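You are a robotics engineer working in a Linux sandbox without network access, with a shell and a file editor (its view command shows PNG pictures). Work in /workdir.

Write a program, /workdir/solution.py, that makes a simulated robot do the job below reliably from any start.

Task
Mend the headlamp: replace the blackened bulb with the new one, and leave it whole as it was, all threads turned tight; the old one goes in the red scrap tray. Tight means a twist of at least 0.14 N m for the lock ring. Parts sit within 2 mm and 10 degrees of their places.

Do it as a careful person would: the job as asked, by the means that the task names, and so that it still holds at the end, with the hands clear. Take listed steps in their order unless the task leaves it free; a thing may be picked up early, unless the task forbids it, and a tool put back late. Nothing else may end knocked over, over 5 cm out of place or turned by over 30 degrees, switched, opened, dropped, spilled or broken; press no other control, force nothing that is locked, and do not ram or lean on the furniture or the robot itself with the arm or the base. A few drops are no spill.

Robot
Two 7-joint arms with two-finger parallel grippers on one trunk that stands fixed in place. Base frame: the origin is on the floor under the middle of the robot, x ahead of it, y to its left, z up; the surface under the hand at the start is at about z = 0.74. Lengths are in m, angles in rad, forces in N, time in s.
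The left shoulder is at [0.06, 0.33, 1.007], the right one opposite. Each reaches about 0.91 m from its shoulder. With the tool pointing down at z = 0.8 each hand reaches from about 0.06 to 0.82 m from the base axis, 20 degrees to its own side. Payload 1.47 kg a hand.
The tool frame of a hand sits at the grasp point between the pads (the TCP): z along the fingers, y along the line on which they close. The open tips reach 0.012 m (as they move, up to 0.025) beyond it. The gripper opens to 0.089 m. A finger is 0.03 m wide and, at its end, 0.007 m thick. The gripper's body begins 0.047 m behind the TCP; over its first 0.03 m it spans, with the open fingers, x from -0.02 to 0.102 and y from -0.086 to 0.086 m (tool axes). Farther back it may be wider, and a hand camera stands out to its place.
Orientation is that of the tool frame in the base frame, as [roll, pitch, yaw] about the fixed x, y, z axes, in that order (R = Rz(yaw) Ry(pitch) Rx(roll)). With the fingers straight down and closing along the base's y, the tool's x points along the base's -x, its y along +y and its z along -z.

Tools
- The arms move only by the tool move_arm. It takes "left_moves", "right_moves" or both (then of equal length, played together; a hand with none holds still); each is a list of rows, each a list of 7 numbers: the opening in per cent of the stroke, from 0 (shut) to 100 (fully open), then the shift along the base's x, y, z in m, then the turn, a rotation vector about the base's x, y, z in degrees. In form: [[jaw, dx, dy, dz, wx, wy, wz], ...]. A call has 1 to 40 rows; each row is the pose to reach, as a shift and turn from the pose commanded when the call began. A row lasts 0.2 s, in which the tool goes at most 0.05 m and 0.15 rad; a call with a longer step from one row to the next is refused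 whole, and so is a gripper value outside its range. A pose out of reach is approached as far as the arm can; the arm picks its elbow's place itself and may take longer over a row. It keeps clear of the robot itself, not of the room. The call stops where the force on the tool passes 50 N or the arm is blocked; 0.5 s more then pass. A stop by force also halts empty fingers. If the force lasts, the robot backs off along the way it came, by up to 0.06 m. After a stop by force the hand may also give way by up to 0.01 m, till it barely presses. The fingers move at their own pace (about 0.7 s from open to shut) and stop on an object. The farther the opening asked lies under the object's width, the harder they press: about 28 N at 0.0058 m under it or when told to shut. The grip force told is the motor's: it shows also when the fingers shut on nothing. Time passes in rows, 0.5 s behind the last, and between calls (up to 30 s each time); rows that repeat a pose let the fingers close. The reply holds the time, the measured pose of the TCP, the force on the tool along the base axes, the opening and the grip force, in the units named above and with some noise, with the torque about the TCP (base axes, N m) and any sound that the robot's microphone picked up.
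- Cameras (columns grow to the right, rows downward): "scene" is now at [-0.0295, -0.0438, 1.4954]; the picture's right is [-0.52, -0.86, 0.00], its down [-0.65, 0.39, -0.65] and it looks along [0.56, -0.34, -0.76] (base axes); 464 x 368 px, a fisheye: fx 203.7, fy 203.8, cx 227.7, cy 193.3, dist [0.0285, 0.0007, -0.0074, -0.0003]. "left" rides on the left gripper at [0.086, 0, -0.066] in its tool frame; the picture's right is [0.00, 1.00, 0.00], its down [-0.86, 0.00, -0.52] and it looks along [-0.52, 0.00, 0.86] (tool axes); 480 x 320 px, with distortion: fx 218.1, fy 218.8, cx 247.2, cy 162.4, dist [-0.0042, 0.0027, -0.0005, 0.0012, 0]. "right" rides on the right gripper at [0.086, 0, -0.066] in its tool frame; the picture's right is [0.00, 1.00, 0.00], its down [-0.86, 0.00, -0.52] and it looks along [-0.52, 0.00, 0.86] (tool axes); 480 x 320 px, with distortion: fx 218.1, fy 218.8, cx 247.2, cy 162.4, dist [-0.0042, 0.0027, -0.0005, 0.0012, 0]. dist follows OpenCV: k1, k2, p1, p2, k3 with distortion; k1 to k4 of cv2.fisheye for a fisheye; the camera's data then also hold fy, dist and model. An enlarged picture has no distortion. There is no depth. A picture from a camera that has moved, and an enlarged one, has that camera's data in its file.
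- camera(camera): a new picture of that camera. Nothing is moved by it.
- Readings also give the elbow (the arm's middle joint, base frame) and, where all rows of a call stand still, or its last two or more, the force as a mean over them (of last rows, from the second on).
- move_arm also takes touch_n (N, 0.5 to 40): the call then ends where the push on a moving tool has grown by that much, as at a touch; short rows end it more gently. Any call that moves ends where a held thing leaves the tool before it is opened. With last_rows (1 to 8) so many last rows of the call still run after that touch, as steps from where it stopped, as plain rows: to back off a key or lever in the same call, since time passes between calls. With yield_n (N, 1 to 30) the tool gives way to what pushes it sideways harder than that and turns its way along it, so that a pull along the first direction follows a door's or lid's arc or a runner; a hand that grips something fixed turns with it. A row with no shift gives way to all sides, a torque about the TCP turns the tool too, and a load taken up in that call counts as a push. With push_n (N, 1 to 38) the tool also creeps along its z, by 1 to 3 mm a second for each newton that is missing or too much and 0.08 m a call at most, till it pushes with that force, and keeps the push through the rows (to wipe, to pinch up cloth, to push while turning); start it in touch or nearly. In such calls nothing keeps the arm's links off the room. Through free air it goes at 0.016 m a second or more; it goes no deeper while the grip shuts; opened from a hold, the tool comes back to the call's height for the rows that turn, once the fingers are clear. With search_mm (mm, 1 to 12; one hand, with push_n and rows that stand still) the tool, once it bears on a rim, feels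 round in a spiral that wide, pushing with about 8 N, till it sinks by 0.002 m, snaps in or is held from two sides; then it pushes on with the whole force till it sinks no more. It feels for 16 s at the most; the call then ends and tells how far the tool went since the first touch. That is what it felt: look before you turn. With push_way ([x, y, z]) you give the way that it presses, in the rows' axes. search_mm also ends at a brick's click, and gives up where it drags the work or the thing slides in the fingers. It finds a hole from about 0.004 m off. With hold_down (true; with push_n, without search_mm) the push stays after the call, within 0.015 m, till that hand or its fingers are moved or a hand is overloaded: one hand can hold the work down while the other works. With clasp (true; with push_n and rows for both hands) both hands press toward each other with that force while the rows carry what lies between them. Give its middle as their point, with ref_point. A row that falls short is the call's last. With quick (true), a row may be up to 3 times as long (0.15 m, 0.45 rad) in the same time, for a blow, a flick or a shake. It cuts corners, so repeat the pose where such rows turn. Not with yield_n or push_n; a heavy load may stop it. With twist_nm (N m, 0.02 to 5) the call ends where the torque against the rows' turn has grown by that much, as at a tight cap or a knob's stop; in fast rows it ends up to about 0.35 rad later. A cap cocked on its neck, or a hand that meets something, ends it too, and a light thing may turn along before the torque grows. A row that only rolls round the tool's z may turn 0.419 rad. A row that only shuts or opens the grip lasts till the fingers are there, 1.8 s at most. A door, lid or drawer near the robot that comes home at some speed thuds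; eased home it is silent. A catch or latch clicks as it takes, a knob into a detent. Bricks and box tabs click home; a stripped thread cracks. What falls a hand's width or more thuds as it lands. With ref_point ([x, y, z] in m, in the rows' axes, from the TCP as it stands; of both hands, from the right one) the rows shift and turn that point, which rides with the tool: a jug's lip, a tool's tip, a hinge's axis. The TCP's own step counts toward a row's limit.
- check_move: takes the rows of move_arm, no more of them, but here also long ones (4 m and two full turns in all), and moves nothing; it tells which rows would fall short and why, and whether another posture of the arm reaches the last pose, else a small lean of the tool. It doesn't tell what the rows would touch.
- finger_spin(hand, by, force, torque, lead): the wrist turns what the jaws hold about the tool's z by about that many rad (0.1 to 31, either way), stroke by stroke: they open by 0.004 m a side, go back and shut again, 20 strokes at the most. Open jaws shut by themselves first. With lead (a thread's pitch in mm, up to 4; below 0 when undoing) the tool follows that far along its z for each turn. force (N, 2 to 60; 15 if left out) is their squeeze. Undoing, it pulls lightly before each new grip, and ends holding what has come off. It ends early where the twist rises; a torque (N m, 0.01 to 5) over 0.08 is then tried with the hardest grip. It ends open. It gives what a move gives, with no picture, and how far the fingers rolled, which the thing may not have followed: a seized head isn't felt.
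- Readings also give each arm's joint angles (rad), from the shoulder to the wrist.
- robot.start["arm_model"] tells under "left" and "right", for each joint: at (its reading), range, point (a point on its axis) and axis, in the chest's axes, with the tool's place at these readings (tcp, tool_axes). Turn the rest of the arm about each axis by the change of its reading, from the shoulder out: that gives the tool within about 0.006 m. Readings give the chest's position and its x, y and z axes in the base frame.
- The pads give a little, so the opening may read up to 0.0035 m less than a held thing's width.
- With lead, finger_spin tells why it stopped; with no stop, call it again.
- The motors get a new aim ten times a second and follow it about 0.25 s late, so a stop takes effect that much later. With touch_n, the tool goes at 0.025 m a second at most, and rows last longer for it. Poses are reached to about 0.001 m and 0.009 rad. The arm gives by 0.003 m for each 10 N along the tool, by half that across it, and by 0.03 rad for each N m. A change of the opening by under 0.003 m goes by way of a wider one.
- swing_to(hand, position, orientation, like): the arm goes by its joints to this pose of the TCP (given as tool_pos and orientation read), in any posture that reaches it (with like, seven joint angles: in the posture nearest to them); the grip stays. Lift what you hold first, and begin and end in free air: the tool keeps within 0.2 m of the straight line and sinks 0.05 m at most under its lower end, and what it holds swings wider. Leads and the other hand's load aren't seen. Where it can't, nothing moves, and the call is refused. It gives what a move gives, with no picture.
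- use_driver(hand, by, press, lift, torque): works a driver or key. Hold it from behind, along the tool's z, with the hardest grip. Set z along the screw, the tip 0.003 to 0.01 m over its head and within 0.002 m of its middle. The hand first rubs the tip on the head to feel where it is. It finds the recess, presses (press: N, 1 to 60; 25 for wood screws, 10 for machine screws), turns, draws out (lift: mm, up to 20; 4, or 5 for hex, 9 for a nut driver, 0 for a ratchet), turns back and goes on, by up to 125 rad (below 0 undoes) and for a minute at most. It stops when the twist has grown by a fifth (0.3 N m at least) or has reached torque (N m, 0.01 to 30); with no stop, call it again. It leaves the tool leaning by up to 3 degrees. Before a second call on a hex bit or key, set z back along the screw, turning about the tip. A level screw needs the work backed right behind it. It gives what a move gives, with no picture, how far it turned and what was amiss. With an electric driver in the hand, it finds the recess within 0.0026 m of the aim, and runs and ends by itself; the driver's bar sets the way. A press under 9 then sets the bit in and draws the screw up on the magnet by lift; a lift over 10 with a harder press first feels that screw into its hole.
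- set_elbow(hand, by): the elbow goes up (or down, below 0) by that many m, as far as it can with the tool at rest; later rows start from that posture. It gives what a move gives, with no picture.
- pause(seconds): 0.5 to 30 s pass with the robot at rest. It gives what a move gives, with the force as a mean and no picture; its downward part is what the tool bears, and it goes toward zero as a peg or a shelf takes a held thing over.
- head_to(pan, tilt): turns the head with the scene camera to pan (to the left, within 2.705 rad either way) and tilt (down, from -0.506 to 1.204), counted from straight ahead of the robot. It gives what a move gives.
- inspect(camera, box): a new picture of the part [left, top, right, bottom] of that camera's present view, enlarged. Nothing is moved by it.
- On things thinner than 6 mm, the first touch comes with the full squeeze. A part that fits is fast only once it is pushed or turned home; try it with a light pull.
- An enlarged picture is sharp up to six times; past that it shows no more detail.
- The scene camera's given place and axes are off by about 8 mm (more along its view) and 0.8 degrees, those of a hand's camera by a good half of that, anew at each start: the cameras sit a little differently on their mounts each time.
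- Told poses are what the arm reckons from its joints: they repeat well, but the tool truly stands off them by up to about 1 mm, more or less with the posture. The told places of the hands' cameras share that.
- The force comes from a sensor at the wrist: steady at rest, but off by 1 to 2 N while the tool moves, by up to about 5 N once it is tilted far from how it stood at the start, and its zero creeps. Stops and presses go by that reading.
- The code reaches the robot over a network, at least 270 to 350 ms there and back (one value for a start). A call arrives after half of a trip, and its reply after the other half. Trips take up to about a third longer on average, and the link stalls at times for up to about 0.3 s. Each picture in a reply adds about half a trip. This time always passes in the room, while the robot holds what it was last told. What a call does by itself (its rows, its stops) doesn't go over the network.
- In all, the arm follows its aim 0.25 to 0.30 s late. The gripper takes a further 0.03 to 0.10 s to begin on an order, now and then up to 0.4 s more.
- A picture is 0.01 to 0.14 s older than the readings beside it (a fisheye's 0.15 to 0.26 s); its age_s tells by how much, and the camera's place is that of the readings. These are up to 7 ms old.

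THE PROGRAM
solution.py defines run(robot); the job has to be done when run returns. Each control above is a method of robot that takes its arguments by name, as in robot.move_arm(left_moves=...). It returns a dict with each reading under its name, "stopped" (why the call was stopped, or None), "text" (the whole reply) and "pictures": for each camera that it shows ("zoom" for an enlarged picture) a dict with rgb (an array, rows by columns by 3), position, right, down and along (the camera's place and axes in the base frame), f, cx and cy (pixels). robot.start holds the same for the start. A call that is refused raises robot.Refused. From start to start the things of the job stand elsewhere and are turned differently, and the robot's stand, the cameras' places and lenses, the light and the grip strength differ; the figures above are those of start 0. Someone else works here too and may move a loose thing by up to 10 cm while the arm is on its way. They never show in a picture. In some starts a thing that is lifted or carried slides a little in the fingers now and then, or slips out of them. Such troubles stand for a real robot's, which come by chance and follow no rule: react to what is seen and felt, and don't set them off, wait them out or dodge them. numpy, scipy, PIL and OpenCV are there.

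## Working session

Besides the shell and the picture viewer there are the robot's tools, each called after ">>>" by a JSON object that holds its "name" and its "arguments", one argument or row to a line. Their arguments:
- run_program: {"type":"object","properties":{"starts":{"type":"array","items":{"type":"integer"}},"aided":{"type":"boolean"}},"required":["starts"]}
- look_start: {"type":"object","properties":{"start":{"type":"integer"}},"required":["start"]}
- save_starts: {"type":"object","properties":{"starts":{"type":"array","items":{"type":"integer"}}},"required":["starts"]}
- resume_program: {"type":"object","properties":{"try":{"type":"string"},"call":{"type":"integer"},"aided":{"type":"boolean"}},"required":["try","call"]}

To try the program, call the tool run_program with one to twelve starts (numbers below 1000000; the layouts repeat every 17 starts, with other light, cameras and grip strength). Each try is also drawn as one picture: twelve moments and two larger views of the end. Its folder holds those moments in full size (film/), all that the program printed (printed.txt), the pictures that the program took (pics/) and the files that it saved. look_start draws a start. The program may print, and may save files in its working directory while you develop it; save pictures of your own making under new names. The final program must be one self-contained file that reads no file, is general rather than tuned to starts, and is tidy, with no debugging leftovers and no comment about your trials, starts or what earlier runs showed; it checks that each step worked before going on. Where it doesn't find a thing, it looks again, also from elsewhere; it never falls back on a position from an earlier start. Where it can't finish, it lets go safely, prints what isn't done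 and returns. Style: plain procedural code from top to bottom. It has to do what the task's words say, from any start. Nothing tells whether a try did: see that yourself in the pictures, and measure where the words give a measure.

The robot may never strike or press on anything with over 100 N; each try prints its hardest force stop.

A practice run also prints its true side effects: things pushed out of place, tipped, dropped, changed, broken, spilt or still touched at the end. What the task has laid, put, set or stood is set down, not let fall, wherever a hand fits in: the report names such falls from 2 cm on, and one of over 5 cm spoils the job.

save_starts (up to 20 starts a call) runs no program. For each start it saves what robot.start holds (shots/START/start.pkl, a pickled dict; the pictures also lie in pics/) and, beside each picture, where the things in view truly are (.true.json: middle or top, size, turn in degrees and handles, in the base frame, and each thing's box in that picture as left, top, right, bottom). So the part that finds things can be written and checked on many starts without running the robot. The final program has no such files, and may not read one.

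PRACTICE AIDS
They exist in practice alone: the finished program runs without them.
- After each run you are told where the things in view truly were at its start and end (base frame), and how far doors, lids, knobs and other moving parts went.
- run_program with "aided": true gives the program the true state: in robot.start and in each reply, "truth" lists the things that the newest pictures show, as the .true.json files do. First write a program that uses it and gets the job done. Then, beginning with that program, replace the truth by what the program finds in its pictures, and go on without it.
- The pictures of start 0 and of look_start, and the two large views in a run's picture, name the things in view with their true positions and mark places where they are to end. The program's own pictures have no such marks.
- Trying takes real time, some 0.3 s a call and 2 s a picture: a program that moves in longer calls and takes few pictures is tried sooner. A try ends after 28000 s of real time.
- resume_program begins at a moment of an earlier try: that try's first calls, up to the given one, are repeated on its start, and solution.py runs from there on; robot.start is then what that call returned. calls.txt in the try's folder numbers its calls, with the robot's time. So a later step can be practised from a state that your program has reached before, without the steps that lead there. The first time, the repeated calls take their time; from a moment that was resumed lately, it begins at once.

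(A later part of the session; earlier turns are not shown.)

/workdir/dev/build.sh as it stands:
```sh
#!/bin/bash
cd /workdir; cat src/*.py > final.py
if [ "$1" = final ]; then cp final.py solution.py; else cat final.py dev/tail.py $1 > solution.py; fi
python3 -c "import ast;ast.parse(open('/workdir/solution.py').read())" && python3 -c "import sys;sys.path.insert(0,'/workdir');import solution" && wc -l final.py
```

```bash
cd /workdir && cat src/d_fit.py src/e_find.py
```

```text
# ---------------------------------------------------------------- shapes

def line(start, end, count):
    """Points along a straight edge, each with the edge's direction."""
    start, end = np.array(start, float), np.array(end, float)
    points = start + (np.arange(count)[:, None] + 0.5) / count * (end - start)
    return np.c_[points, np.tile((end - start) / length(end - start), (count, 1))]


def circle(radius, height, count=48):
    angle = (np.arange(count) + 0.5) * 2 * np.pi / count
    x, y, zero = np.cos(angle), np.sin(angle), np.zeros(count)
    return np.c_[radius * x, radius * y, zero + height, -y, x, zero]


def carry(pose, edges):
    return np.c_[apply(pose, edges[:, :3]), edges[:, 3:] @ pose[:3, :3].T]


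def box_edges(low, high, count):
    corners = grid(*zip(low, high))
    return np.vstack([line(a, b, count) for a in corners for b in corners
                      if (a != b).sum() == 1 and (b - a).sum() > 1.0])


def box_points(low, high):
    return grid(*[np.linspace(a, b, int(np.sqrt(b - a) / 2) + 2) for a, b in zip(low, high)])


def box_distance(points, low, high):
    beyond = np.maximum(np.array(low) - points, points - np.array(high))
    return length(np.maximum(beyond, 0)) + np.minimum(beyond.max(-1), 0)


def solid(profile=(), rings=(), sides=(), boxes=(), slots=(), count=4):
    """A shape, given in mm: a turned profile of (radius, height), with boxes added and slots cut.

    Rings and sides number the profile's corners and stretches that show as edges. A box is
    (bearing, low corner, high corner), a slot (bearing, half width, depth).
    """
    shape = {"boxes": boxes, "slots": slots, "sides": [profile[k] + profile[k + 1] for k in sides], "field": None}
    if profile:
        corners = np.array(profile, float)
        shape["bottom"] = corners[:, 1].min() - 40
        cells = ((np.vstack([corners, corners[::-1] * [-1, 1]]) - [0, shape["bottom"]]) * 10).round().astype(np.int32)
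        filled = cv2.fillPoly(np.zeros(cells.max(0)[::-1] + 400, np.uint8), [cells], 1)
        outer, inner = (cv2.distanceTransform(mask, cv2.DIST_L2, 5) for mask in (1 - filled, filled))
        shape["field"] = (outer - inner + filled) / 10
    edges = [np.zeros((0, 6))] + [circle(*profile[k]) for k in rings]
    edges += [carry(turn(z=angle), box_edges(low, high, count)) for angle, low, high in boxes]
    edges += [carry(turn(z=angle), line([16, y, z], [21.5, y, z], 6))
              for angle, half, depth in slots for y in (-half, half) for z in (0, -depth)]
    edges = np.vstack(edges)
    shape["edges"] = edges[abs(distance(shape, edges[:, :3] * MM)) < 0.2 * MM] * [MM, MM, MM, 1, 1, 1]
    shape["points"] = MM * np.vstack([circle(*corner, 12)[:, :3] for corner in profile]
                                     + [apply(turn(z=angle), box_points(low, high)) for angle, low, high in boxes])
    return shape


def distance(shape, points):
    """Signed distance of points, given in the shape's frame, from its surface."""
    points = points / MM
    result = np.full(points.shape[:-1], 1000.0)
    if shape["field"] is not None:
        rows, columns = shape["field"].shape
        row = np.clip((points[..., 2] - shape["bottom"]) * 10 + 0.5, 0, rows - 1).astype(int)
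        column = np.minimum(length(points[..., :2]) * 10 + 0.5, columns - 1).astype(int)
        result = shape["field"][row, column]
    for angle, low, high in shape["boxes"]:
        result = np.minimum(result, box_distance(points @ turn(z=angle)[:3, :3], low, high))
    for angle, half, depth in shape["slots"]:
        result = np.maximum(result, -box_distance(points @ turn(z=angle)[:3, :3], (0, -half, -depth), (99, half, 99)))
    return result * MM


def outline(shape, pose, view, others=()):
    """The edges of a shape, in its own frame, that a camera sees past it and past other shapes."""
    eye = apply(inverse(pose), place(view["camera"]))
    edges = [shape["edges"]]
    for r0, z0, r1, z1 in np.array(shape["sides"]).reshape(-1, 4) * MM:
        grazing = np.degrees(np.arccos(np.clip((r0 + (r1 - r0) * (eye[2] - z0) / (z1 - z0)) / length(eye[:2]), -1, 1)))
        edges += [carry(turn(z=bearing(eye) + way * grazing), line([r0, 0, z0], [r1, 0, z1], 10)) for way in (1, -1)]
    edges = np.vstack(edges)
    rays = eye - edges[:, :3]
    steps = 0.5 * MM * 1.22 ** np.arange(26)
    passed = edges[:, None, :3] + steps[:, None] * (rays / length(rays)[:, None])[:, None]
    seen = distance(shape, passed).min(1) > -0.2 * MM
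    for other, other_pose in others:
        seen &= distance(other, apply(inverse(other_pose) @ pose, passed)).min(1) > -0.2 * MM
    return edges[seen]


BULB_PROFILE = [(0, 17.75), (7.95, 17.75), (8.95, 16.75), (8.95, 0), (14.8, 0), (14.8, -3.25), (10.9, -3.25),
                (9.45, -12.3), (8, -12.3), (8, -38), (5.5, -44), (0, -46)]
TABS = [(0, 4.0), (112, 3.0), (-112, 3.0)]
BULB_BODY = solid(BULB_PROFILE, rings=(2, 3, 4, 5, 7), sides=(2, 6, 8))
BULB = solid(BULB_PROFILE, rings=(2, 3, 4, 5, 7), sides=(2, 6, 8),
             boxes=[(angle, (14.3, -half, -3.25), (20.5, half, 0)) for angle, half in TABS]
             + [(angle, (5.2, -3.5, 17.75), (6.0, 3.5, 24.75)) for angle in (180, 90, -90)])
SOCKET = solid([(11.4, -30), (11.4, -3.78), (15.4, -3.78), (15.4, 0), (22, 0), (22, -14.3), (27.5, -14.3),
                (27.5, -21.5), (27.5, -30)], rings=(1, 3, 4, 6), sides=(4,),
               slots=[(angle, half + 0.5, 3.78) for angle, half in TABS])
RING = solid([(11.1, -3), (11.1, 0), (26.4, 0), (27, -1), (27, -15.2), (22.5, -15.2), (22.5, -3)],
             rings=(1, 2, 4, 5), sides=(3,))
BOOT = solid([(0, 51.5), (15.5, 51.5), (15, 49), (15, 34), (31.5, 27), (31.5, 4), (32.4, 4), (32.4, 0), (0, 0)],
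             rings=(1, 4, 7), sides=(2, 4))
LAMP = solid([(0, -20.7), (28, -20.7), (48.6, -30.7), (61, -41.7), (79, -69.7), (79, -86.7), (84.5, -86.7),
              (84.5, -96.7), (0, -96.7)], rings=(6,), boxes=[(0, (-95, -95, -113.7), (95, 95, -96.7))], count=16)
TRAY = solid(boxes=[(angle, (half - 4, -across, 0), (half, across, 26))
                    for angle, half, across in ((0, 70, 55), (90, 55, 70), (180, 70, 55), (270, 55, 70))])
FINGER_EDGES = np.vstack([line(np.multiply(a, [1, way, 1]) * MM, np.multiply(b, [1, way, 1]) * MM, 12)
                          for way in (1, -1) for a, b in [
                              ((-8.97, 43.85, 9.83), (9.02, 44.11, 10.34)),
                              ((-13.61, 44.1, 3.47), (-14.68, 44.54, -21.49)),
                              ((16.21, 51.23, 7.48), (15.92, 51.45, -1.52)),
                              ((15.58, 47.4, 10.29), (15.56, 49.9, 10.31)),
                              ((8.02, 58.28, -4.51), (8.05, 58.37, -21.5))]])


@lru_cache
def gripper(width, fingers_only=False):
    """The hand's shape in the tool frame, at an opening given in mm."""
    pad, tip = width / 2, finger_reach(width * MM) / MM
    finger = [((-15.5, pad, tip - 5), (15.5, pad + 8, tip)), ((-15.5, pad, tip - 40), (15.5, pad + 13.5, tip - 6))]
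    body = [((-16, 0, -47), (16, pad + 42, tip - 45)), ((-36, 0, -150), (36, 62, -47))]
    boxes = [(angle, *box) for angle in (0, 180) for box in finger + ([] if fingers_only else body)]
    return solid(boxes=boxes + ([] if fingers_only else [(0, (36, -24, -100), (104, 24, -47))]))


# ---------------------------------------------------------------- fitting shapes to pictures

def project_edges(view, edges):
    """Pixels of edge points, and the unit normals of the edges in the picture."""
    pixels = project(view, edges[..., :3])
    along = project(view, edges[..., :3] + 0.1 * MM * edges[..., 3:]) - pixels
    return pixels, along[..., ::-1] * [1, -1] / (length(along)[..., None] + 1e-9)


def edge_support(view, pixels, normals, blur, contrast=12):
    """How well the picture has edges with these normals at these pixels, -1 to 1. Few points count for less."""
    if blur not in view["gradients"]:
        tones = cv2.GaussianBlur(view["tones"], (0, 0), blur)
        gx, gy = cv2.Sobel(tones, -1, 1, 0) / 8, cv2.Sobel(tones, -1, 0, 1) / 8
        tensor = np.dstack([(gx * gx).mean(2), (gx * gy).mean(2), (gy * gy).mean(2)])
        view["gradients"][blur] = tensor * np.float32(2 * np.pi * (1 + blur ** 2))
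    xx, xy, yy = np.moveaxis(sample(view["gradients"][blur], pixels), -1, 0)
    x, y = np.moveaxis(normals.astype(np.float32), -1, 0)
    across = xx * x ** 2 + xy * (2 * x * y) + yy * y ** 2
    surplus = np.sqrt(np.maximum(across, 0)) - np.sqrt(np.maximum(xx + yy - across, 0))
    return np.tanh(surplus / contrast).sum(-1) / max(pixels.shape[-2], 100)


def match(edges_of, pose, views, half, slack):
    """The shift of a pose at which all pictures together support its edges best, and that support."""
    pixel = length(place(pose) - place(views[0]["camera"])) / views[0]["f"]
    blur = max(1.5, round(half / 14 / pixel))
    steps = span(half / pixel, 1.3 * blur)
    shifts = grid(steps, steps, steps) * pixel
    total = -0.002 * ((shifts / MM / slack[:3]) ** 2).sum(1)
    for view in views:
        pixels, normals = project_edges(view, carry(pose, edges_of(pose, view)))
        scores = edge_support(view, pixels + grid(steps, steps)[:, None, ::-1], normals, blur)
        offsets = project(view, place(pose) + shifts) - project(view, place(pose))
        total += sample(scores.reshape(len(steps), -1), (offsets - steps[0]) / (1.3 * blur))
    return shifts[total.argmax()], total.max()


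def nearest_edges(view, edges, reach):
    """For each edge point, the picture's likeliest edge within `reach` pixels across it."""
    pixels, normals = project_edges(view, edges)
    offsets = span(reach + 1, 0.5)
    across = pixels[:, None] + offsets[:, None] * normals[:, None]
    tones = sum(sample(view["tones"], across + way * normals[:, None, ::-1] * [1, -1]) for way in (-1.5, 0, 1.5)) / 3
    slope = length(tones[:, 2:] - tones[:, :-2])
    before, at, after = slope[:, :-2], slope[:, 1:-1], slope[:, 2:]
    merit = np.sqrt(at) * np.exp(-0.5 * (offsets[2:-2] / reach) ** 2) * (at >= before) * (at >= after)
    best = np.arange(len(edges)), merit.argmax(1)
    offset = offsets[2:-2][best[1]] + 0.25 * (before - after)[best] / np.minimum((before - 2 * at + after)[best], -1e-6)
    found = (merit[best] > 0) & (at[best] > 2) & in_picture(view, pixels)
    return (pixels + offset[:, None] * normals)[found], normals[found], found


def fit(edges_of, pose, views, moved, slack, wobble=0.4):
    """Refine a pose, first moved by a shift, till its edges lie on those in the pictures.

    Returns it with its support. The slack is how far the pose may well be off: along the base's axes in mm, then about its own. Each
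    picture has a small shift of its own, as the arm stands a little off its reading in each posture.
    """
    def varied(change):
        return shift(*(change[:3] + change[6:]) * MM) @ pose @ turn(*change[3:6])

    change = np.r_[moved / MM, np.zeros(3 + 3 * len(views))]
    stiffness = 1 / np.r_[slack, np.full(3 * len(views), wobble)] ** 2
    parts = [np.r_[0:6, 6 + 3 * k:9 + 3 * k] for k in range(len(views))]
    for reach in (6, 4, 3, 2):
        edges = [edges_of(varied(change[part]), view) for view, part in zip(views, parts)]
        matches = [nearest_edges(view, carry(varied(change[part]), own), reach)
                   for view, part, own in zip(views, parts, edges)]
        for _ in range(3):
            curvature, gradient = np.diag(stiffness), stiffness * change
            for view, part, own, (pixels, normals, found) in zip(views, parts, edges, matches):
                misses = np.array([((project(view, apply(varied(trial), own[found, :3])) - pixels) * normals).sum(1)
                                   for trial in change[part] + 0.01 * np.eye(10, 9, -1)])
                slopes = (misses[1:] - misses[0]) / 0.01
                weighted = 0.5 * slopes / (1 + (misses[0] / max(0.7, reach / 4)) ** 2)
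                curvature[np.ix_(part, part)] += weighted @ slopes.T
                gradient[part] += weighted @ misses[0]
            change -= np.linalg.solve(curvature, gradient)
    scores = [edge_support(view, *project_edges(view, carry(varied(change[part]), own)), 0.5)
              for view, part, own in zip(views, parts, edges)]
    return varied(np.r_[change[:6], 0, 0, 0]), np.mean(scores)


def locate(shape, guesses, views, half, slack, others=()):
    """Search the pictures round each guessed pose, and refine the likeliest. Returns pose and support."""
    def edges_of(pose, view):
        return outline(shape, pose, view, others)

    trials = sorted(((guess, *match(edges_of, guess, views, half, slack)) for guess in guesses), key=lambda t: -t[2])
    fits = [fit(edges_of, guess, views, moved, slack) for guess, moved, _ in trials[:5]]
    fits += [fit(edges_of, pose, views, match(edges_of, pose, views, 3 * MM, slack)[0], slack) for pose, _ in fits]
    return max(fits, key=lambda result: result[1])


def finger_offset(views):
    """Where the open fingers seem to be in the tool frame, in pictures by a camera at its told place."""
    camera = views[0]["camera"]
    shifts = grid(*[span(16 * MM, 1.4 * MM)] * 3, [0], [0], [0])
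    scores = sum(edge_support(view, *project_edges(view, FINGER_EDGES + shifts[:, None]), 3, 60) for view in views)
    edges = carry(inverse(camera), FINGER_EDGES)
    pose, support = fit(lambda pose, view: edges, shift(*shifts[scores.argmax(), :3]) @ camera, views,
                        np.zeros(3), [9, 9, 9, 0.6, 0.6, 0.6], wobble=0.01)
    return pose @ inverse(camera), support


# ---------------------------------------------------------------- what stands out in a picture

def disc(radius, thickness=-1):
    radius = int(radius)
    return cv2.circle(np.zeros((2 * radius + 1,) * 2, np.uint8), (radius, radius), radius, 1, thickness)


def pixels_per_mm(view):
    middle = on_level(view, np.array(view["rgb"].shape[1::-1]) / 2, TABLE + 0.04)[0]
    return view["f"] * MM / length(middle - place(view["camera"]))


def log_colours(view):
    return np.log(cv2.GaussianBlur(view["rgb"].astype(np.float32), (0, 0), 1.0) + 6)


def seen_in(view, image, points):
    """An image of the view's size, read where the points show; not a number where they do not."""
    pixels = project(view, points)
    return np.where(in_picture(view, pixels), sample(image, pixels), np.nan)


def brass(view, points):
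    """How much yellower than its surroundings a small patch at each point is, as a bulb's blades are."""
    scale, colours = pixels_per_mm(view), log_colours(view)
    small = cv2.morphologyEx(colours[..., :2].min(2) - colours[..., 2], cv2.MORPH_TOPHAT, disc(7 * scale)) ** 2
    image = cv2.GaussianBlur(small, (0, 0), 3.5 * scale) - 3.5 * cv2.GaussianBlur(small, (0, 0), 12 * scale)
    return seen_in(view, image, points)


def tones_round(view, points, radii, facing):
    """For each radius in mm, the tones on a circle round each point, darkest first."""
    tone = cv2.GaussianBlur(log_colours(view).mean(2), (0, 0), 2 * pixels_per_mm(view))
< truncated lines 271-289 >
...ents(cv2.morphologyEx(mask.astype(np.uint8), cv2.MORPH_OPEN, disc(1)))
    return np.argwhere(labels == 1 + np.bincount(labels.ravel(), minlength=2)[1:].argmax())[:, ::-1]


def tray_in(view):
    """Pose of the red tray's floor, with x along its length; None if the picture does not show it."""
    colours = log_colours(view)
    pixels = largest_patch(colours[..., 0] - colours[..., 1] > 0.7)
    if len(pixels) < 100:
        return None
    middle, size, angle = cv2.minAreaRect(on_level(view, pixels, TABLE + 0.02)[:, :2].astype(np.float32))
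    return shift(*middle, TABLE + 0.004) @ turn(z=angle + 90 * (size[1] > size[0]))


# Of each part: the width at which it is held, the height in its frame that the fingers must stay
# above, the measure by which it stands out in a picture, the height of that mark in its frame and
# over the table, and the support that a fit must have.
PARTS = {name: dict(zip(("shape", "width", "floor", "measure", "mark", "height", "support"), row)) for name, *row in [
    ("boot", BOOT, 0.030, 0.034, dark_patch, 0.026, 0.026, 0.45),
    ("ring", RING, 0.055, -0.0152, pale_band, -0.0076, 0.015, 0.45),
    ("old bulb", BULB, 0.018, 0.0, brass, 0.021, 0.04, 0.35),
    ("new bulb", BULB, 0.018, 0.0, brass, 0.021, 0.04, 0.35)]}
SHAPES = {"lamp": LAMP, "socket": SOCKET, "tray": TRAY, **{name: part["shape"] for name, part in PARTS.items()}}
SEAT = {"boot": shift(z=-20.7 * MM), "ring": shift(z=3.5 * MM),
        "old bulb": shift(z=-0.55 * MM), "new bulb": shift(z=-0.55 * MM)}


def mark(name, pose):
    return apply(pose, [0, 0, PARTS[name]["mark"]])


def home(name):
    """A part's place in the lamp. The turn of the round parts is counted from how they sat at first."""
    lamp = things["lamp"]
    return (lamp if SHAPES[name] is BULB else shift(*place(lamp))) @ SEAT[name]


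def off_lamp(pose):
    return length((pose - things["lamp"])[:2, 3]) > 0.1


def standing(but=()):
    """Shapes and poses of the things that are known and not in the hand."""
    return [(SHAPES[name], pose) for name, pose in things.items() if name != state["held"] and name not in but]


# ---------------------------------------------------------------- moving clear of things

def clearance(points, but=()):
    """The least distance of the points from the table and from what stands on it."""
    gaps = [points[:, 2].min() - TABLE - (0 if "lamp" in things else LAMP_HEIGHT)]
    gaps += [np.maximum(area.query(points[:, :2])[0], points[:, 2] - top).min() for area, top in state["clutter"]]
    gaps += [distance(shape, apply(inverse(pose), points)).min() for shape, pose in standing(but)]
    return min(gaps)


def hand_points(hand):
    """Points all over the hand and what it holds, in the tool frame."""
    points = gripper(round(float(reading(hand, "width")) / MM))["points"]
    if state["held"]:
        points = np.vstack([points, apply(state["in hand"], SHAPES[state["held"]]["points"])])
    return points


def head_for(hand, goal):
    """Move towards a pose, rising and drawing back on the way as far as is needed to pass everything."""
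    def drawn_back(pose, height):
        rise = max(0.0, height - pose[2, 3])
        inward = (SHOULDER[hand] - place(pose)) * [1, 1, 0]
        return shift(*(0.6 * rise + 0.2 * (height - lowest)) * inward / length(inward) + [0, 0, rise]) @ pose

    start, points = tool(hand), hand_points(hand)
    lowest = min(start[2, 3], goal[2, 3])
    wanted = min(0.02, 0.9 * clearance(apply(start, points)), 0.9 * clearance(apply(goal, points)))
    routes = []
    for height in lowest + np.arange(0, 0.25, 0.02):
        stops = [start, drawn_back(start, height), drawn_back(goal, height), goal]
        poses = [pose for a, b in zip(stops, stops[1:]) for pose in between(hand, a, b, 0.02)]
        routes.append((min(min(clearance(apply(pose, points)) - wanted, MAX_STRETCH + 0.012 - stretch(hand, pose))
                           for pose in poses), stops))
        if routes[-1][0] >= 0:
            break
    for stop in max(routes, key=lambda route: route[0])[1][1:]:
        if not near(tool(hand), stop, 2 * MM, 1) and move(hand, stop):
            raise Setback(f"the {hand} arm was stopped on its way")
        if abs(reading(hand, "joint angles")[2]) > 0.45:
            state["reply"] = robot.set_elbow(hand=hand, by=0.2)


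def travel(hand, goal):
    """Go to a pose. If the wrist has flipped over on the way, swing it back at the place of rest."""
    head_for(hand, goal)
    flip = wrap(np.degrees(reading(hand, "joint angles")[6]) + 180 - roll(hand, tool(hand)))
    if abs(flip) > 75 and tilt(tool(hand) @ FINGERS_DOWN) < 20:
        pose = rest_pose(hand)
        head_for(hand, hand_pose(hand, place(pose), roll(hand, tool(hand))))
        state["reply"] = robot.swing_to(hand=hand, position=place(pose).tolist(), like=USUAL_POSTURE,
                                        orientation=Rotation.from_matrix(pose[:3, :3]).as_euler("xyz").tolist())
        head_for(hand, goal)
    if not near(tool(hand), goal, 8 * MM, 3):
        state["unreached"].append(goal)
        raise Setback(f"the {hand} arm fell short of its goal")


def near(pose, other, far, angle):
    return length(place(pose) - place(other)) < far and length(rotation_vector(pose @ inverse(other))) < angle


def rest_pose(hand):
    return hand_pose(hand, np.array([0.40, 0.50 * SIDE[hand], 1.03]), 45)


def rest(hand):
    if not near(tool(hand), rest_pose(hand), 0.01, 5):
        travel(hand, rest_pose(hand))


def use_hand(hand):
    """Bring the other hand out of the way. On first use, find the camera's true place from the fingers."""
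    rest("right" if hand == "left" else "left")
    state["hand"] = hand
    for y in (0.25, 0.35, 0.15):
        if hand in state["calibrated"]:
            return
        travel(hand, hand_pose(hand, np.array([0.40, y * SIDE[hand], 0.97]), 45))
        views = [hand_view(hand, apply(tool(hand), [0, way * 0.05, -0.005]), 0.036) for way in (1, -1)]
        offset, support = finger_offset([dict(view, camera=state["mount"][hand]) for view in views])
        if support > 0.35:
            state["mount"][hand] = inverse(offset) @ state["mount"][hand]
            state["calibrated"].add(hand)


def nearer_hand(point):
    return "left" if point[1] > 0.015 else "right"


# ---------------------------------------------------------------- looking for things

def survey():
    """Map the table from the head's camera: the tray, the leaflet, and whatever else stands there."""
    for hand in SIDE:
        rest(hand)
    robot.head_to(pan=0.0, tilt=0.85)
    state["lens"]["scene"] = robot.camera(camera="scene")["pictures"]["scene"]
    view = head_view([0.55, 0.0, TABLE], 1.7)
    xs, ys = np.arange(0.2, 1.15, 0.005), span(0.7, 0.005)
    cells = grid(xs, ys, [TABLE]).reshape(len(xs), len(ys), 3)
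    colours = sample(log_colours(view), project(view, cells))
    colours -= np.median(colours[20:110, 70:210], axis=(0, 1))
    tone = colours.mean(2)
    paper = cv2.fillConvexPoly(np.zeros(tone.shape, np.uint8), cv2.convexHull(largest_patch(tone > 0.42)), 1) > 0
    state["coloured"] = cells[length(colours - tone[..., None]) > 0.2]
    state["clutter"] = [(cKDTree(cells[paper][:, :2]), TABLE + 0.28)]
    things["tray"] = tray_in(view)
    if things["tray"] is None:
        del things["tray"]
        raise GiveUp("the scrap tray is not in sight")


def note_clutter():
    """Coloured things other than the lamp and the tray count as obstacles."""
    cells = state["coloured"]
    other = (abs(cells - place(things["lamp"]))[:, :2].max(1) > 0.135) & (length(cells - place(things["tray"])) > 0.125)
    state["clutter"].append((cKDTree(cells[other, :2]), TABLE + 0.05))


def unclaimed(name, points):
    """Which points do not belong to another part that looks the same."""
    twins = [mark(other, pose) for other, pose in things.items() if other != name and SHAPES[other] is SHAPES[name]]
    return np.all([length((points - twin)[:, :2]) > 0.035 for twin in twins] + [np.ones(len(points), bool)], axis=0)


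def spots_from_head(name, height):
    """The likeliest places of a part, as the head's camera sees them."""
    for hand in SIDE:
        rest(hand)
    points = grid(np.arange(0.26, 0.9, 0.003), np.arange(-0.5, 0.6, 0.003), [height])
    views = [head_view([x, y, TABLE], 4) for x, y in grid([0.42, 0.74], [-0.28, 0.05, 0.38])]
    scores = np.nan_to_num(np.fmax.reduce([PARTS[name]["measure"](view, points) for view in views]))
    scores *= unclaimed(name, points)
    for _ in range(3):
        spot = points[scores.argmax()]
        scores *= length(points - spot) > 0.08
        yield spot


def viewpoint(hand, point, rolled):
    """A free pose with this roll from which the hand's camera looks straight at a point."""
    points = hand_points(hand)
    for leaning, far in sorted(grid(np.arange(0, 50, 3), [0.21, 0.24, 0.27, 0.3]).tolist(), key=lambda v: v[0] + 300 * v[1]):
        pose = hand_pose(hand, point, rolled, leaning)
        camera = pose @ state["mount"][hand]
        pose = shift(*point - apply(camera, [0, 0, far])) @ pose
        if in_reach(hand, pose) and clearance(apply(pose, points)) > 0.025:
            return pose
    return None


def wide_view(hand, point):
    """A picture of a point's surroundings, with the hand's own fingers painted out."""
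    view = hand_view(hand, point, 0.14)
    view["rgb"] = view["rgb"].copy()
    points = gripper(round(float(reading(hand, "width")) / MM))["points"]
    for way in (1, -1):
        finger = points[(points[:, 2] > -48 * MM) & (abs(points[:, 0]) < 0.02) & (way * points[:, 1] > 0)]
        hull = cv2.convexHull(project(view, apply(tool(hand), finger)).astype(np.int32))
        cv2.fillConvexPoly(view["rgb"], hull, np.median(view["rgb"], axis=(0, 1)).tolist())
    return view


def views_round(name, spot, hunt):
    """Close pictures of a spot from three sides. When hunting, it moves to what looks most like the part."""
    hand = nearer_hand(spot)
    use_hand(hand)
    heights = TABLE + np.arange(0.005 if "lamp" in things else 0.11, LAMP_HEIGHT, 0.003)
    points = grid(spot[0] + span(0.13, 0.003), spot[1] + span(0.13, 0.003), heights)
    points = points[unclaimed(name, points)]
    views, votes = [], -0.002 * length(points - spot)
    for rolled in (50, 145, 240)[::1 if roll(hand, tool(hand)) < 145 else -1]:
        pose = viewpoint(hand, spot, rolled)
        if pose is not None:
            travel(hand, pose)
            if hunt:
                scores = np.nan_to_num(PARTS[name]["measure"](wide_view(hand, spot), points))
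                votes = votes + np.sqrt(np.maximum(scores, 0))
                spot = points[votes.argmax()]
            views.append(hand_view(hand, spot, 0.055))
    return views, spot


def recognise(name, guesses, views):
    """Fit a part to pictures from guesses of its axis. Returns pose and support."""
    others = standing(but=[name])
    if SHAPES[name] is not BULB:
        return locate(SHAPES[name], guesses, views, 28 * MM, [28, 28, 28, 8, 8, 1], others)
    pose, _ = locate(BULB_BODY, guesses, views, 9 * MM, [9, 9, 9, 8, 8, 1], others)
    return locate(BULB, [pose @ turn(z=angle) for angle in range(0, 360, 6)], views, 3 * MM, [5] * 6, others)


def possible(name, pose, slack):
    """Whether a part can have this pose: on the lamp's axis, or else sunk into neither lamp nor table."""
    if "lamp" not in things or length((pose - things["lamp"])[:2, 3]) < 0.012 and pose[2, 3] > TABLE + 0.08:
        return True
    points = apply(pose, SHAPES[name]["points"])
    return min(points[:, 2].min() - TABLE, distance(LAMP, apply(inverse(things["lamp"]), points)).min()) > -slack


def examine(name, spot, hunt):
    """The part's pose if it is at this spot, upright or lying any other way; else None."""
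    views, spot = views_round(name, spot, hunt)
    upright = [shift(z=rise) for rise in span(16 * MM, 8 * MM)]
    overturned = [pose @ turn(y=180) for pose in upright if name == "ring"]
    leaning = [lean(towards, angle) for angle in range(12, 181, 12)
               for towards in np.linspace(0, 360, 1 + int(30 * np.sin(np.radians(angle))), endpoint=False)]
    best, most = None, PARTS[name]["support"]
    for attitudes in overturned, upright, leaning:
        guesses = [shift(*spot) @ attitude @ shift(z=-PARTS[name]["mark"]) for attitude in attitudes]
        guesses = [guess for guess in guesses if possible(name, guess, 14 * MM)]
        if guesses and len(views) > 1:
            pose, support = recognise(name, guesses, views)
            if support > most and possible(name, pose, 5 * MM):
                best, most = pose, support
                if tilt(pose) < 3 and support > PARTS[name]["support"] + 0.1:
                    break
    return best


def places_to_look(name, expected):
    """Spots where a part may be, the likeliest first, each with whether to hunt round it."""
    if expected is not None:
        if SHAPES[name] is not BULB or not off_lamp(expected):
            yield mark(name, expected), False
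        yield mark(name, expected), True
    for spot in spots_from_head(name, TABLE + (PARTS[name]["height"] if "lamp" in things else 0.12)):
        yield spot, True
    middle = things["lamp"][:2, 3] if "lamp" in things else [0.6, 0.0]
    for x, y in sorted(grid([-0.32, -0.1, 0.12], [-0.33, -0.11, 0.11, 0.33]).tolist(), key=length):
        yield np.array([middle[0] + x, middle[1] + y, TABLE + 0.04]), True


def find(name):
    for spot, hunt in places_to_look(name, things.get(name)):
        pose = examine(name, spot, hunt)
        if pose is not None:
            if SHAPES[name] is not BULB and name in things:
                pose = pose @ turn(z=lean_and_yaw(things[name])[1] - lean_and_yaw(pose)[1])
            things[name] = pose
            state["seen"].add(name)
            return
    raise GiveUp(f"the {name} cannot be found")


def look_at_tray():
    """Measure the tray's pose with a hand's camera."""
    hand = nearer_hand(place(things["tray"]))
    use_hand(hand)
    for rolled in sorted((50, 145, 240), key=lambda rolled: abs(rolled - roll(hand, tool(hand)))):
        pose = viewpoint(hand, place(things["tray"]), rolled)
        if pose is not None:
            travel(hand, pose)
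            tray = tray_in(hand_view(hand, place(things["tray"]), 0.2))
            if tray is not None:
                things["tray"] = tray
                return
    raise Setback("the scrap tray is not where it was")


def glance(hand, name, guesses, half, slack):
    """Fit a thing in one picture from where the hand is. Returns pose and support."""
    view = hand_view(hand, apply(guesses[0], SHAPES[name]["points"].mean(0)), 0.042)
    others = standing(but=[name]) + [(gripper(round(float(reading(hand, "width")) / MM), True), tool(hand))]
    if state["held"] not in (None, name):
        others.append((SHAPES[state["held"]], tool(hand) @ state["in hand"]))
    return locate(SHAPES[name], guesses, [view], half, slack, others)
```

```bash
cd /workdir && cat src/f_work.py
```

```text
# ---------------------------------------------------------------- planning a grip

def grip(width, floor, slant=0):
    """Tool pose in a part's frame, slanted about the closing line, with the fingers 2 mm over a floor."""
    beyond = np.sign(slant) * min(8, 15.5 * (1 - np.cos(np.radians(slant)))) * MM
    tips = shift(x=-beyond) @ turn(y=slant) @ FINGERS_DOWN
    lowest = apply(tips, grid([-15.5 * MM, 15.5 * MM], [0], [-28 * MM, 0]))[:, 2].min()
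    return shift(z=floor + 2 * MM - lowest) @ tips @ shift(z=-finger_reach(width))


def grips(name):
    """The ways to hold a part, as cost, grip and width.

    At need a bulb is held by its flange, and a round part aslant or from its underside.
    """
    usual = (0, PARTS[name]["width"], PARTS[name]["floor"])
    at_need = {"boot": (180, 63 * MM, -27 * MM), "ring": (180, 55 * MM, 0.0)}.get(name, (0, 37 * MM, -19 * MM))
    aslant = 0 if SHAPES[name] is BULB else 100
    return [(cost + aslant * (slant != 0) + 0.3 * abs(slant), turn(y=side) @ grip(width, floor, slant), width)
            for cost, (side, width, floor) in ((0, usual), (100, at_need)) for slant in SLANTS]


def effort(hand, name, pose, width):
    """How awkward it is to take or leave the part with the tool at this pose; infinite if it cannot be done."""
    leaning = tilt(pose @ FINGERS_DOWN)
    if leaning > 58 or not in_reach(hand, pose):
        return np.inf
    above, back = shift(z=HOVER) @ pose, pose @ shift(z=-STAND_OFF)
    if not all(in_reach(hand, other, 7 * MM) for other in (above, back)):
        return np.inf
    if any(near(other, unreached, 0.03, 20) for other in (above, back) for unreached in state["unreached"]):
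        return np.inf
    points = np.vstack([gripper(round(opening / MM))["points"] for opening in (width, width + PLAY)])
    gap = min(clearance(apply(other, points), but=[name]) for other in (pose, above))
    return np.inf if gap < 0.5 * MM else 0.3 * leaning + 2 * max(0, 12 - gap / MM) + 0.02 * abs(roll(hand, pose) - 150)


def plan(name, goals, exact=None):
    """Choose a hand, a hold (a grip with its width) and a goal for a part.

    The goals are pairs of cost and pose, and leave the part's turn about its own axis open. An exact
    goal fixes that too, and is taken if it can be done easily. A round part goes on the lamp only when
    it is held from straight above.
    """
    least, best = np.inf, None
    for (own_cost, held, width), hand in product(grips(name), SIDE):
        if own_cost > least:
            continue
        taking = {angle: own_cost + effort(hand, name, things[name] @ turn(z=angle) @ held, width)
                  for angle in range(0, 360, 10)}
        easiest = min(taking, key=taking.get)
        choices = [(easiest, cost, goal @ turn(z=-easiest)) for cost, goal in goals]
        choices += [(angle, 0, exact) for angle in taking if exact is not None]
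        fits_lamp = SHAPES[name] is BULB or own_cost == 0
        for angle, cost, goal in choices:
            if cost + taking[angle] < least and (fits_lamp or off_lamp(goal)):
                cost += taking[angle] + 1.1 * effort(hand, name, goal @ turn(z=angle) @ held, width)
                if cost < least:
                    least, best = cost, (hand, (turn(z=angle) @ held, width), goal)
    if best is None:
        raise Setback(f"there is no way to take hold of the {name}")
    return best


def resting(name, point, leanings, cost):
    """Goals with the part's middle over a point on a level surface, at these leanings in all directions."""
    goals = []
    for leaning, towards in grid(leanings, range(0, 360, 20)):
        pose = turn(z=towards) @ turn(y=leaning)
        points = apply(pose, SHAPES[name]["points"])
        low, high = points.min(0), points.max(0)
        goals.append((cost(abs(leaning)), shift(*point - np.r_[(low + high)[:2] / 2, low[2]]) @ pose))
    return goals


def free_place(name):
    """A bare place on the table near the lamp, well away from everything else."""
    lamp = place(things["lamp"])
    points = grid(np.arange(0.38, 0.62, 0.01), span(0.35, 0.01), [TABLE])
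    room = [area.query(points[:, :2])[0] / 0.09 for area, _ in state["clutter"]]
    room += [length((points - place(pose))[:, :2]) / {"lamp": 0.2, "tray": 0.17}.get(other, 0.14)
             for other, pose in things.items() if other != name]
    from_shoulder = length(points - SHOULDER[nearer_hand(lamp)])
    return points[(3 * np.minimum(np.min(room, 0), 1) - length(points - lamp) - 2 * np.maximum(from_shoulder, 0.66)).argmax()]


def parking(name, cost=0):
    """Goals on the bare table. A bulb lies down; a round part stands upright, or else on its side."""
    leanings = [79, -79] if SHAPES[name] is BULB else [0, 90, -90]
    return resting(name, free_place(name), leanings, lambda leaning: cost + 300 * (leaning == 90))


def on_lamp(name, cost):
    return [(cost, home(name) @ turn(z=angle)) for angle in range(0, 360, 10)]


# ---------------------------------------------------------------- handling

def close_on(hand, name, width):
    set_opening(hand, 0.0)
    if abs(reading(hand, "width") - width) > 5 * MM:
        raise Setback(f"the fingers did not close on the {name}")
    state["held"], state["in hand"] = name, inverse(tool(hand)) @ things[name]


def grasp(hand, name, hold):
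    """Take hold of a part, after a last look from close by."""
    held, width = hold
    use_hand(hand)
    travel(hand, things[name] @ held @ shift(z=-STAND_OFF))
    set_opening(hand, width + PLAY)
    state["seen"].discard(name)
    pose, support = glance(hand, name, [things[name]], 5 * MM, [3, 3, 0.1, 0.3, 0.3, 1])
    if support < PARTS[name]["support"] or not near(pose, things[name], 6 * MM, 5):
        raise Setback(f"the {name} is no longer where it was")
    things[name] = pose
    move(hand, pose @ held @ shift(z=-STAND_OFF))
    if move(hand, pose @ held, step=0.008, touch_n=8):
        state["unreached"].append(pose @ held @ shift(z=-STAND_OFF))
        raise Setback(f"the fingers met something on their way to the {name}")
    move(hand, pose @ held)
    close_on(hand, name, width)


def lift(hand, force):
    """Draw the held part straight up, pulling no harder than this. Returns whether it came."""
    top = shift(z=HOVER) @ tool(hand)
    if move(hand, shift(z=0.012) @ tool(hand), step=0.002, touch_n=force):
        return False
    move(hand, top, step=0.015)
    return True


def pick_up(hand, name, hold):
    grasp(hand, name, hold)
    if not lift(hand, 20):
        release(hand)
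        raise Setback(f"the {name} is stuck")


def measure_in_hand(hand):
    """See how the held part sits in the fingers, as it may have slid."""
    name = state["held"]
    guesses = [shift(z=-slid * MM) @ tool(hand) @ state["in hand"] for slid in (0, 3, 6, 9)]
    pose, support = glance(hand, name, guesses, 6 * MM, [5, 5, 5, 6, 6, 6])
    if support > PARTS[name]["support"]:
        state["in hand"] = inverse(tool(hand)) @ pose


def tool_for(goal, height=0.0):
    return shift(z=height) @ goal @ inverse(state["in hand"])


def hover_over(hand, goal):
    travel(hand, tool_for(goal, HOVER))
    measure_in_hand(hand)


def lower(hand, goal, force=3):
    """Bring the held part down on its goal till it touches. Returns how far above the goal it then is."""
    move(hand, tool_for(goal, HOVER - 0.004))
    if not move(hand, tool_for(goal, 0.015), step=0.006, touch_n=force + 2):
        move(hand, tool_for(goal, 0.015))
        move(hand, tool_for(goal, -0.01), step=0.001, touch_n=force)
    return height_over(hand, goal)


def height_over(hand, goal):
    return (tool(hand) @ state["in hand"] - goal)[2, 3]


def feel_in(hand, force, search_mm):
    """Press the held part down while feeling round for its opening, then ease off."""
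    play(hand, [tool(hand)] * 5, push_n=force, push_way=[0, 0, -1], search_mm=search_mm)
    bear(hand, 1)


def bear(hand, force):
    """Sink or rise in small steps till the hand presses down with this force, or pulls if it is below 0."""
    for _ in range(10):
        excess = reading(hand, "contact_force")[2] - force
        if abs(excess) < 0.8:
            return True
        play(hand, [shift(z=0.3 * MM * excess) @ tool(hand)] * 3)
    return False


def release(hand):
    """Let go, and draw the fingers back."""
    name, state["held"] = state["held"], None
    things[name] = tool(hand) @ state["in hand"]
    set_opening(hand, reading(hand, "width") + PLAY)
    move(hand, tool(hand) @ shift(z=-STAND_OFF), step=0.01)


def back_off(hand, goal, trouble):
    move(hand, tool_for(goal, HOVER), step=0.01)
    raise Setback(trouble)


def set_down(hand, goal):
    hover_over(hand, goal)
    if lower(hand, goal) > 12 * MM:
        state["clutter"].append((cKDTree([goal[:2, 3]]), TABLE + 0.05))
        back_off(hand, goal, f"something is in the way of the {state['held']}")
    release(hand)


def recover(hand):
    """After a setback: put down what is still held, and bring the hand up into free air."""
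    name, width = state["held"], float(reading(hand, "width"))
    if name == "ring" and on_neck(tool(hand) @ state["in hand"]):
        release(hand)
    elif name:
        set_down(hand, min(parking(name), key=lambda goal: effort(hand, name, tool_for(goal[1]), width))[1])
    elif state["opening"][hand] == 0:
        set_opening(hand, width + PLAY)
    move(hand, tool(hand) @ shift(z=-0.03), step=0.01)
    state["upset"] = False


# ---------------------------------------------------------------- turning the ring

def on_neck(ring):
    error = inverse(home("ring")) @ ring
    return length(error[:2, 3]) < 5 * MM and error[2, 3] < 14 * MM and tilt(error) < 15


def twist(hand, angle, step, lead=0.0, **options):
    """Turn the held part about the upright through its middle, anticlockwise from above, rising by the lead."""
    middle = shift(*place(tool(hand) @ state["in hand"]))
    angles = np.linspace(0, angle, int(abs(angle) / step) + 2)[1:]
    return play(hand, [shift(z=lead * part / 360) @ middle @ turn(z=part) @ inverse(middle) @ tool(hand)
                       for part in angles], **options)


def room_to_turn(hand, way):
    """How far the hand can still turn anticlockwise (way 1) or clockwise (way -1)."""
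    return max(0.0, 158 - way * SIDE[hand] * np.degrees(reading(hand, "joint angles")[6]))


def wind_back(hand, way):
    """Open, turn back as far as the wrist goes, and grip the ring squarely for a stroke this way."""
    ring, width = tool(hand) @ state["in hand"], PARTS["ring"]["width"]
    middle = shift(*things["lamp"][:2, 3], ring[2, 3])
    things["ring"], state["held"] = middle @ turn(z=lean_and_yaw(ring)[1]), None
    set_opening(hand, width + PLAY)
    twist(hand, -way * room_to_turn(hand, -way), 8)
    move(hand, middle @ turn(z=lean_and_yaw(tool(hand) @ FINGERS_DOWN)[1]) @ grip(width, PARTS["ring"]["floor"]))
    close_on(hand, "ring", width)


def unscrew(hand):
    """Undo the held ring till a light pull lifts it off."""
    for _ in range(5):
        if room_to_turn(hand, 1) < 250:
            wind_back(hand, 1)
        twist(hand, room_to_turn(hand, 1), 8, PITCH)
        gripping = tool(hand)
        if lift(hand, 5):
            return
        move(hand, gripping)
    raise Setback("the ring does not come off")


def twist_felt(hand):
    """The torque on the hand about the upright, as the mean of the last reading and a new one."""
    last = reading(hand, "wrist_torque")[2]
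    state["reply"] = robot.pause(seconds=0.5)
    return (last + reading(hand, "wrist_torque")[2]) / 2


def snug(hand, zero):
    """Turn the held ring on in small steps till it is tight or runs free again. Returns the twist."""
    if room_to_turn(hand, -1) < 30:
        wind_back(hand, -1)
    for step in range(10):
        twist(hand, -3, 1)
        felt = twist_felt(hand) - zero
        if felt >= TIGHT or step > 1 and felt < 0.06:
            break
    return felt


def tighten(hand, zero):
    """Screw the held ring down. It clamps only if it also resists being turned back."""
    for _ in range(8):
        if room_to_turn(hand, -1) < 40:
            wind_back(hand, -1)
        if twist(hand, -room_to_turn(hand, -1), 5, push_n=4, twist_nm=0.08) and snug(hand, zero) >= TIGHT:
            twist(hand, 4, 1)
            if zero - twist_felt(hand) > 0.1:
                return snug(hand, zero)
            state["thread"] -= 100
            unscrew(hand)
            raise Setback("the ring has stopped without clamping")
    raise Setback("the ring does not get tight")


# ---------------------------------------------------------------- the steps of the job

def seated(name):
    error = inverse(home(name)) @ things[name]
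    return length(error[:2, 3]) < 3 * MM and error[2, 3] < 1.9 * MM and tilt(error) < 5


def place_lamp(name):
    """Take the lamp's pose from a part that sits in it."""
    part = things[name]
    things["lamp"] = things["socket"] = shift(*place(part)) @ turn(z=lean_and_yaw(part)[1]) @ inverse(SEAT[name])


def put_aside(name):
    """Take the boot or the ring from where it is, and stand it on the table."""
    hand, hold, goal = plan(name, parking(name))
    if name == "ring" and on_neck(things["ring"]):
        grasp(hand, name, hold)
        unscrew(hand)
    else:
        pick_up(hand, name, hold)
    set_down(hand, goal)


def in_tray():
    """Look at the tray from close by, and tell whether the old bulb lies in it."""
    look_at_tray()
    x, y, z = apply(inverse(things["tray"]) @ things["old bulb"], [0, 0, -0.01])
    return abs(x) < 0.06 and abs(y) < 0.045 and z < 0.035


def scrap_old_bulb():
    leanings = [way * leaning for way in (1, -1) for leaning in (78, 64, 50, 30)]
    goals = resting("old bulb", place(things["tray"]), leanings, lambda leaning: 78 - leaning)
    hand, hold, goal = plan("old bulb", goals + parking("old bulb", 150))
    pick_up(hand, "old bulb", hold)
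    set_down(hand, goal)


def fit_new_bulb():
    """Seat the bulb in its slots; where one grip cannot do that, bring it to where the next one can."""
    hand, hold, goal = plan("new bulb", on_lamp("new bulb", 40) + parking("new bulb", 150), home("new bulb"))
    pick_up(hand, "new bulb", hold)
    if off_lamp(goal):
        return set_down(hand, goal)
    aligned = near(goal, home("new bulb"), 0.01, 3)
    hover_over(hand, goal)
    socket, support = glance(hand, "socket", [things["lamp"]], 4 * MM, [3, 3, 0.3, 0.02, 0.02, 3])
    if support > 0.3:
        goal = socket @ inverse(things["lamp"]) @ goal
    if lower(hand, goal, 5) > 14 * MM:
        back_off(hand, goal, "the new bulb has missed the socket")
    measure_in_hand(hand)
    for angle in (0, 2.5, -5):
        if aligned and height_over(hand, goal) > 1.8 * MM:
            twist(hand, angle, 1, twist_nm=0.05)
            feel_in(hand, 8, 2)
    release(hand)


def fit_ring():
    """Start the ring on its thread so that it ends as it sat, and turn it tight."""
    hand, hold, goal = plan("ring", on_lamp("ring", 60) + parking("ring", 150), home("ring") @ turn(z=state["thread"]))
    if state["twist"] or off_lamp(goal):
        state["twist"] = 0.0
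        return put_aside("ring")
    if on_neck(things["ring"]):
        grasp(hand, "ring", hold)
        zero = twist_felt(hand)
    else:
        pick_up(hand, "ring", hold)
        hover_over(hand, goal)
        zero = twist_felt(hand)
        if lower(hand, goal, 4) > 6 * MM:
            feel_in(hand, 6, 3)
        if height_over(hand, goal) > 13 * MM:
            back_off(hand, goal, "the ring has missed the neck")
    state["twist"] = tighten(hand, zero)
    release(hand)


def fit_boot():
    """Push the boot home, and try it with a light pull."""
    hand, hold, goal = plan("boot", on_lamp("boot", 20) + parking("boot", 150), home("boot"))
    if off_lamp(goal):
        return put_aside("boot")
    pick_up(hand, "boot", hold)
    hover_over(hand, goal)
    if lower(hand, goal, 4) > 4 * MM:
        feel_in(hand, 10, 4)
    bear(hand, 10)
    if not bear(hand, -2.5):
        back_off(hand, goal, "the boot does not stay on")
    bear(hand, 1)
    state["boot fast"] = True
    release(hand)


def work_on(name, step=None, done=lambda: True):
    """Repeat a step till a look at the part shows that it is done."""
    for _ in range(8):
        try:
            if state["upset"]:
                recover(state["hand"])
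            if name not in state["seen"]:
                find(name)
            if done():
                return
            step()
        except (Setback, robot.Refused) as setback:
            print("Setback:", setback)
            state["upset"] = True
            state["seen"].discard(name)
    raise GiveUp(f"too many setbacks with the {name}")


def mend_lamp(undone):
    """Do the job, striking each step off the list once it is seen to be done."""
    survey()
    work_on("boot")
    place_lamp("boot")
    note_clutter()
    things["boot"] = home("boot")
    work_on("new bulb")

    work_on("boot", lambda: put_aside("boot"), lambda: off_lamp(things["boot"]))
    things["ring"] = home("ring")
    state["seen"].add("ring")
    work_on("ring", lambda: put_aside("ring"), lambda: off_lamp(things["ring"]))

    things["old bulb"] = home("old bulb")
    work_on("old bulb")
    if off_lamp(things["old bulb"]) or tilt(things["old bulb"]) > 10:
        raise GiveUp("the old bulb is not in its socket")
    place_lamp("old bulb")
    work_on("old bulb", scrap_old_bulb, in_tray)
    undone.pop(0)

    work_on("new bulb", fit_new_bulb, lambda: seated("new bulb"))
    undone.pop(0)
    work_on("ring", fit_ring, lambda: state["twist"] >= TIGHT and seated("ring"))
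    undone.pop(0)
    work_on("boot", fit_boot, lambda: state["boot fast"] and seated("boot"))
    undone.pop(0)


def stand_clear():
    """Put down whatever is still held, and take both hands away from the work."""
    for _ in range(3):
        try:
            if state["held"] or state["upset"]:
                recover(state["hand"])
            for hand in SIDE:
                rest(hand)
            return
        except (Setback, robot.Refused) as setback:
            print("Setback:", setback)


def run(robot_to_use):
    global robot
    robot = robot_to_use
    things.clear()
    state.update({"reply": robot.start, "lens": dict(robot.start["pictures"]), "calibrated": set(),
                  "hand": "left", "opening": dict.fromkeys(SIDE, STROKE), "held": None, "upset": False,
                  "seen": set(), "clutter": [], "unreached": [], "thread": THREAD, "twist": 0.0, "boot fast": False})
    state["mount"] = {hand: inverse(tool(hand)) @ told_camera(state["lens"][hand]) for hand in SIDE}
    undone = ["old bulb into the tray", "new bulb into the socket", "lock ring on and tight", "boot on"]
    try:
        mend_lamp(undone)
        print(f"The lamp is mended; the lock ring was turned to {state['twist']:.2f} N m.")
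    except (GiveUp, Setback, robot.Refused) as reason:
        print(f"Stopped, as {reason}. Not done: {', '.join(undone)}.")
    stand_clear()
```

```bash
cd /workdir && dev/build.sh && cat dev/tail.py | head -80 && cat /tmp/f.sh && cat dev/ends.py && ls runs | tail -5
```

```text
1345 final.py


# ================= dev logging
import time as _time, pickle as _pickle, traceback as _tb
_log=None; _n=[0]
np.set_printoptions(precision=1,suppress=True,linewidth=200)
def L(*a):
    global _log
    if _log is None: _log=open('log.txt','w')
    print('%6.1f c%d'%(state['reply']['time'],_n[0]),*a,file=_log); _log.flush()
def P(p):
    r,y=lean_and_yaw(p); return '%s tilt %.1f@%.0f yaw %.1f'%(place(p)*1000,tilt(p),bearing(p[:3,2]),y)
class _R:
    def __init__(s,r): s.r=r; s.start=r.start; s.Refused=r.Refused
    def __getattr__(s,k):
        def f(**a):
            _n[0]+=1; x=getattr(s.r,k)(**a)
            if k in('move_arm','pause','finger_spin','set_elbow','swing_to'):
                h='left' if 'left_moves' in a else 'right' if 'right_moves' in a else a.get('hand',state['hand']); state['reply']=x; T=tool(h)
                t=x['text']; heard=t[t.index('heard'):].split('\n')[0][:60] if 'heard' in t else ''
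                L('   ',h[0],len(a.get(h+'_moves',[])),{q:v for q,v in a.items() if 'moves' not in q} or '',P(T@FINGERS_DOWN),'q3 %.0f q5 %.0f q6 %.0f q7 %.0f roll %.0f st %.0f w %.1f'%(*np.degrees(reading(h,'joint angles')[[2,4,5,6]]),roll(h,T),stretch(h,T)*1000,reading(h,'width')*1000),'F',reading(h,'contact_force'),'Mz %.3f'%reading(h,'wrist_torque')[2],x['stopped'] or '',heard,'SHORT' if 'as far as the arm' in t and k!='set_elbow' else '')
            return x
        return f
_locate=locate
def locate(shape,guesses,views,half,slack,others=()):
    t=_time.time(); pose,sup=_locate(shape,guesses,views,half,slack,others)
    nm={id(v):k for k,v in SHAPES.items()}.get(id(shape),'body').split()[-1]
    L('LOCATE',nm,len(guesses),len(views),P(pose),'sup %.2f'%sup,('moved %s %s'%((place(pose)-place(guesses[0]))*1000,rotation_vector(pose@inverse(guesses[0])))) if len(views)==1 else '','%.1fs'%(_time.time()-t))
    ims=[]
    for v in views:
        im=v['rgb'].copy()
        for u in project(v,apply(pose,outline(shape,pose,v,others)[:,:3])): cv2.circle(im,tuple(np.clip(np.round(u*16),-9999,99999).astype(int).tolist()),8,(0,255,0),-1,cv2.LINE_AA,4)
        ims.append(im)
    if nm!='body':
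        cv2.imwrite('fit_%03d_%s.jpg'%(_n[0],nm),np.hstack([cv2.resize(i,(480,320)) for i in ims])[...,::-1])
    ids={id(v):k for k,v in SHAPES.items()}
    _pickle.dump(dict(shape=nm,guesses=guesses,views=[{k:v[k] for k in('camera','f','centre','rgb')} for v in views],half=half,slack=slack,pose=pose,sup=sup,others=[(ids.get(id(s),s if s['field'] is None else None),p) for s,p in others]),open('fit_%03d_%s.pkl'%(_n[0],nm),'wb'))
    return pose,sup
def _wrap(k):
    f=globals()[k]
    def g(*a,**kw):
        t=_time.time(); L('>',k,*[x for x in a if isinstance(x,(str,int,float))])
        if k in('plan','lower','find','work_on','recover','tighten'): _pickle.dump(dict(things=things,state={q:v for q,v in state.items() if q not in('reply','lens')}),open('snap_%03d.pkl'%_n[0],'wb'))
        try: x=f(*a,**kw)
        except (Setback,GiveUp) as e:
            L('!!',k,e); raise
        if k=='plan': L('  plan',x[0],'tool',P(things[a[0]]@x[1][0]@FINGERS_DOWN),'slant %.0f w %.0f'%(tilt(x[1][0]@FINGERS_DOWN),x[1][1]*1000),'goal',P(x[2]),'%.1fs'%(_time.time()-t))
        if k=='look_at_tray': L('  tray',P(things['tray']))
        if k in('bear','snug'): L('  ->',x)
        if k=='lower': L('  over %.1f'%(x*1000))
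        if k=='finger_offset': L('  cal',place(x[0])*1000,round(x[1],2))
        if k=='measure_in_hand': L('  in hand',P(FINGERS_DOWN@state['in hand']))
        return x
    globals()[k]=g
for _k in 'plan grasp lift lower release find examine recover finger_offset measure_in_hand wind_back work_on tighten unscrew feel_in bear snug look_at_tray'.split():
    if _k in globals(): _wrap(_k)
_run=run
def run(r):
    try: _run(_R(r))
    except Exception:
        L(_tb.format_exc()); raise
    finally:
        for k,p in things.items(): L('END',k,P(p))
        _pickle.dump(dict(things=things,state={k:v for k,v in state.items() if k not in('reply',)}),open('end.pkl','wb'))
sed 's/tilt /t/; s/stopped in row/STOP/' | cut -c1-${1:-170}
import sys; sys.path.insert(0,'/workdir/dev')
from base import *
np.set_printoptions(precision=1)
for R in sorted(sum([glob.glob(f'/workdir/runs/{p}*/end.pkl') for p in sys.argv[1:]],[])):
    things.clear(); things.update(pickle.load(open(R,'rb'))['things']); o=[]
    for n in('new bulb','ring','boot'):
        if n in things:
            e=inverse(home(n))@things[n]; o.append('%s xy %.1f z %.1f t %.1f yaw %.0f'%(n[-4:],length(e[:2,3])*1000,e[2,3]*1000,tilt(e),lean_and_yaw(e)[1]))
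    print(R[14:26],' | '.join(o))
031_start51
031_start60
032_start60
033_start50
034_start50
```

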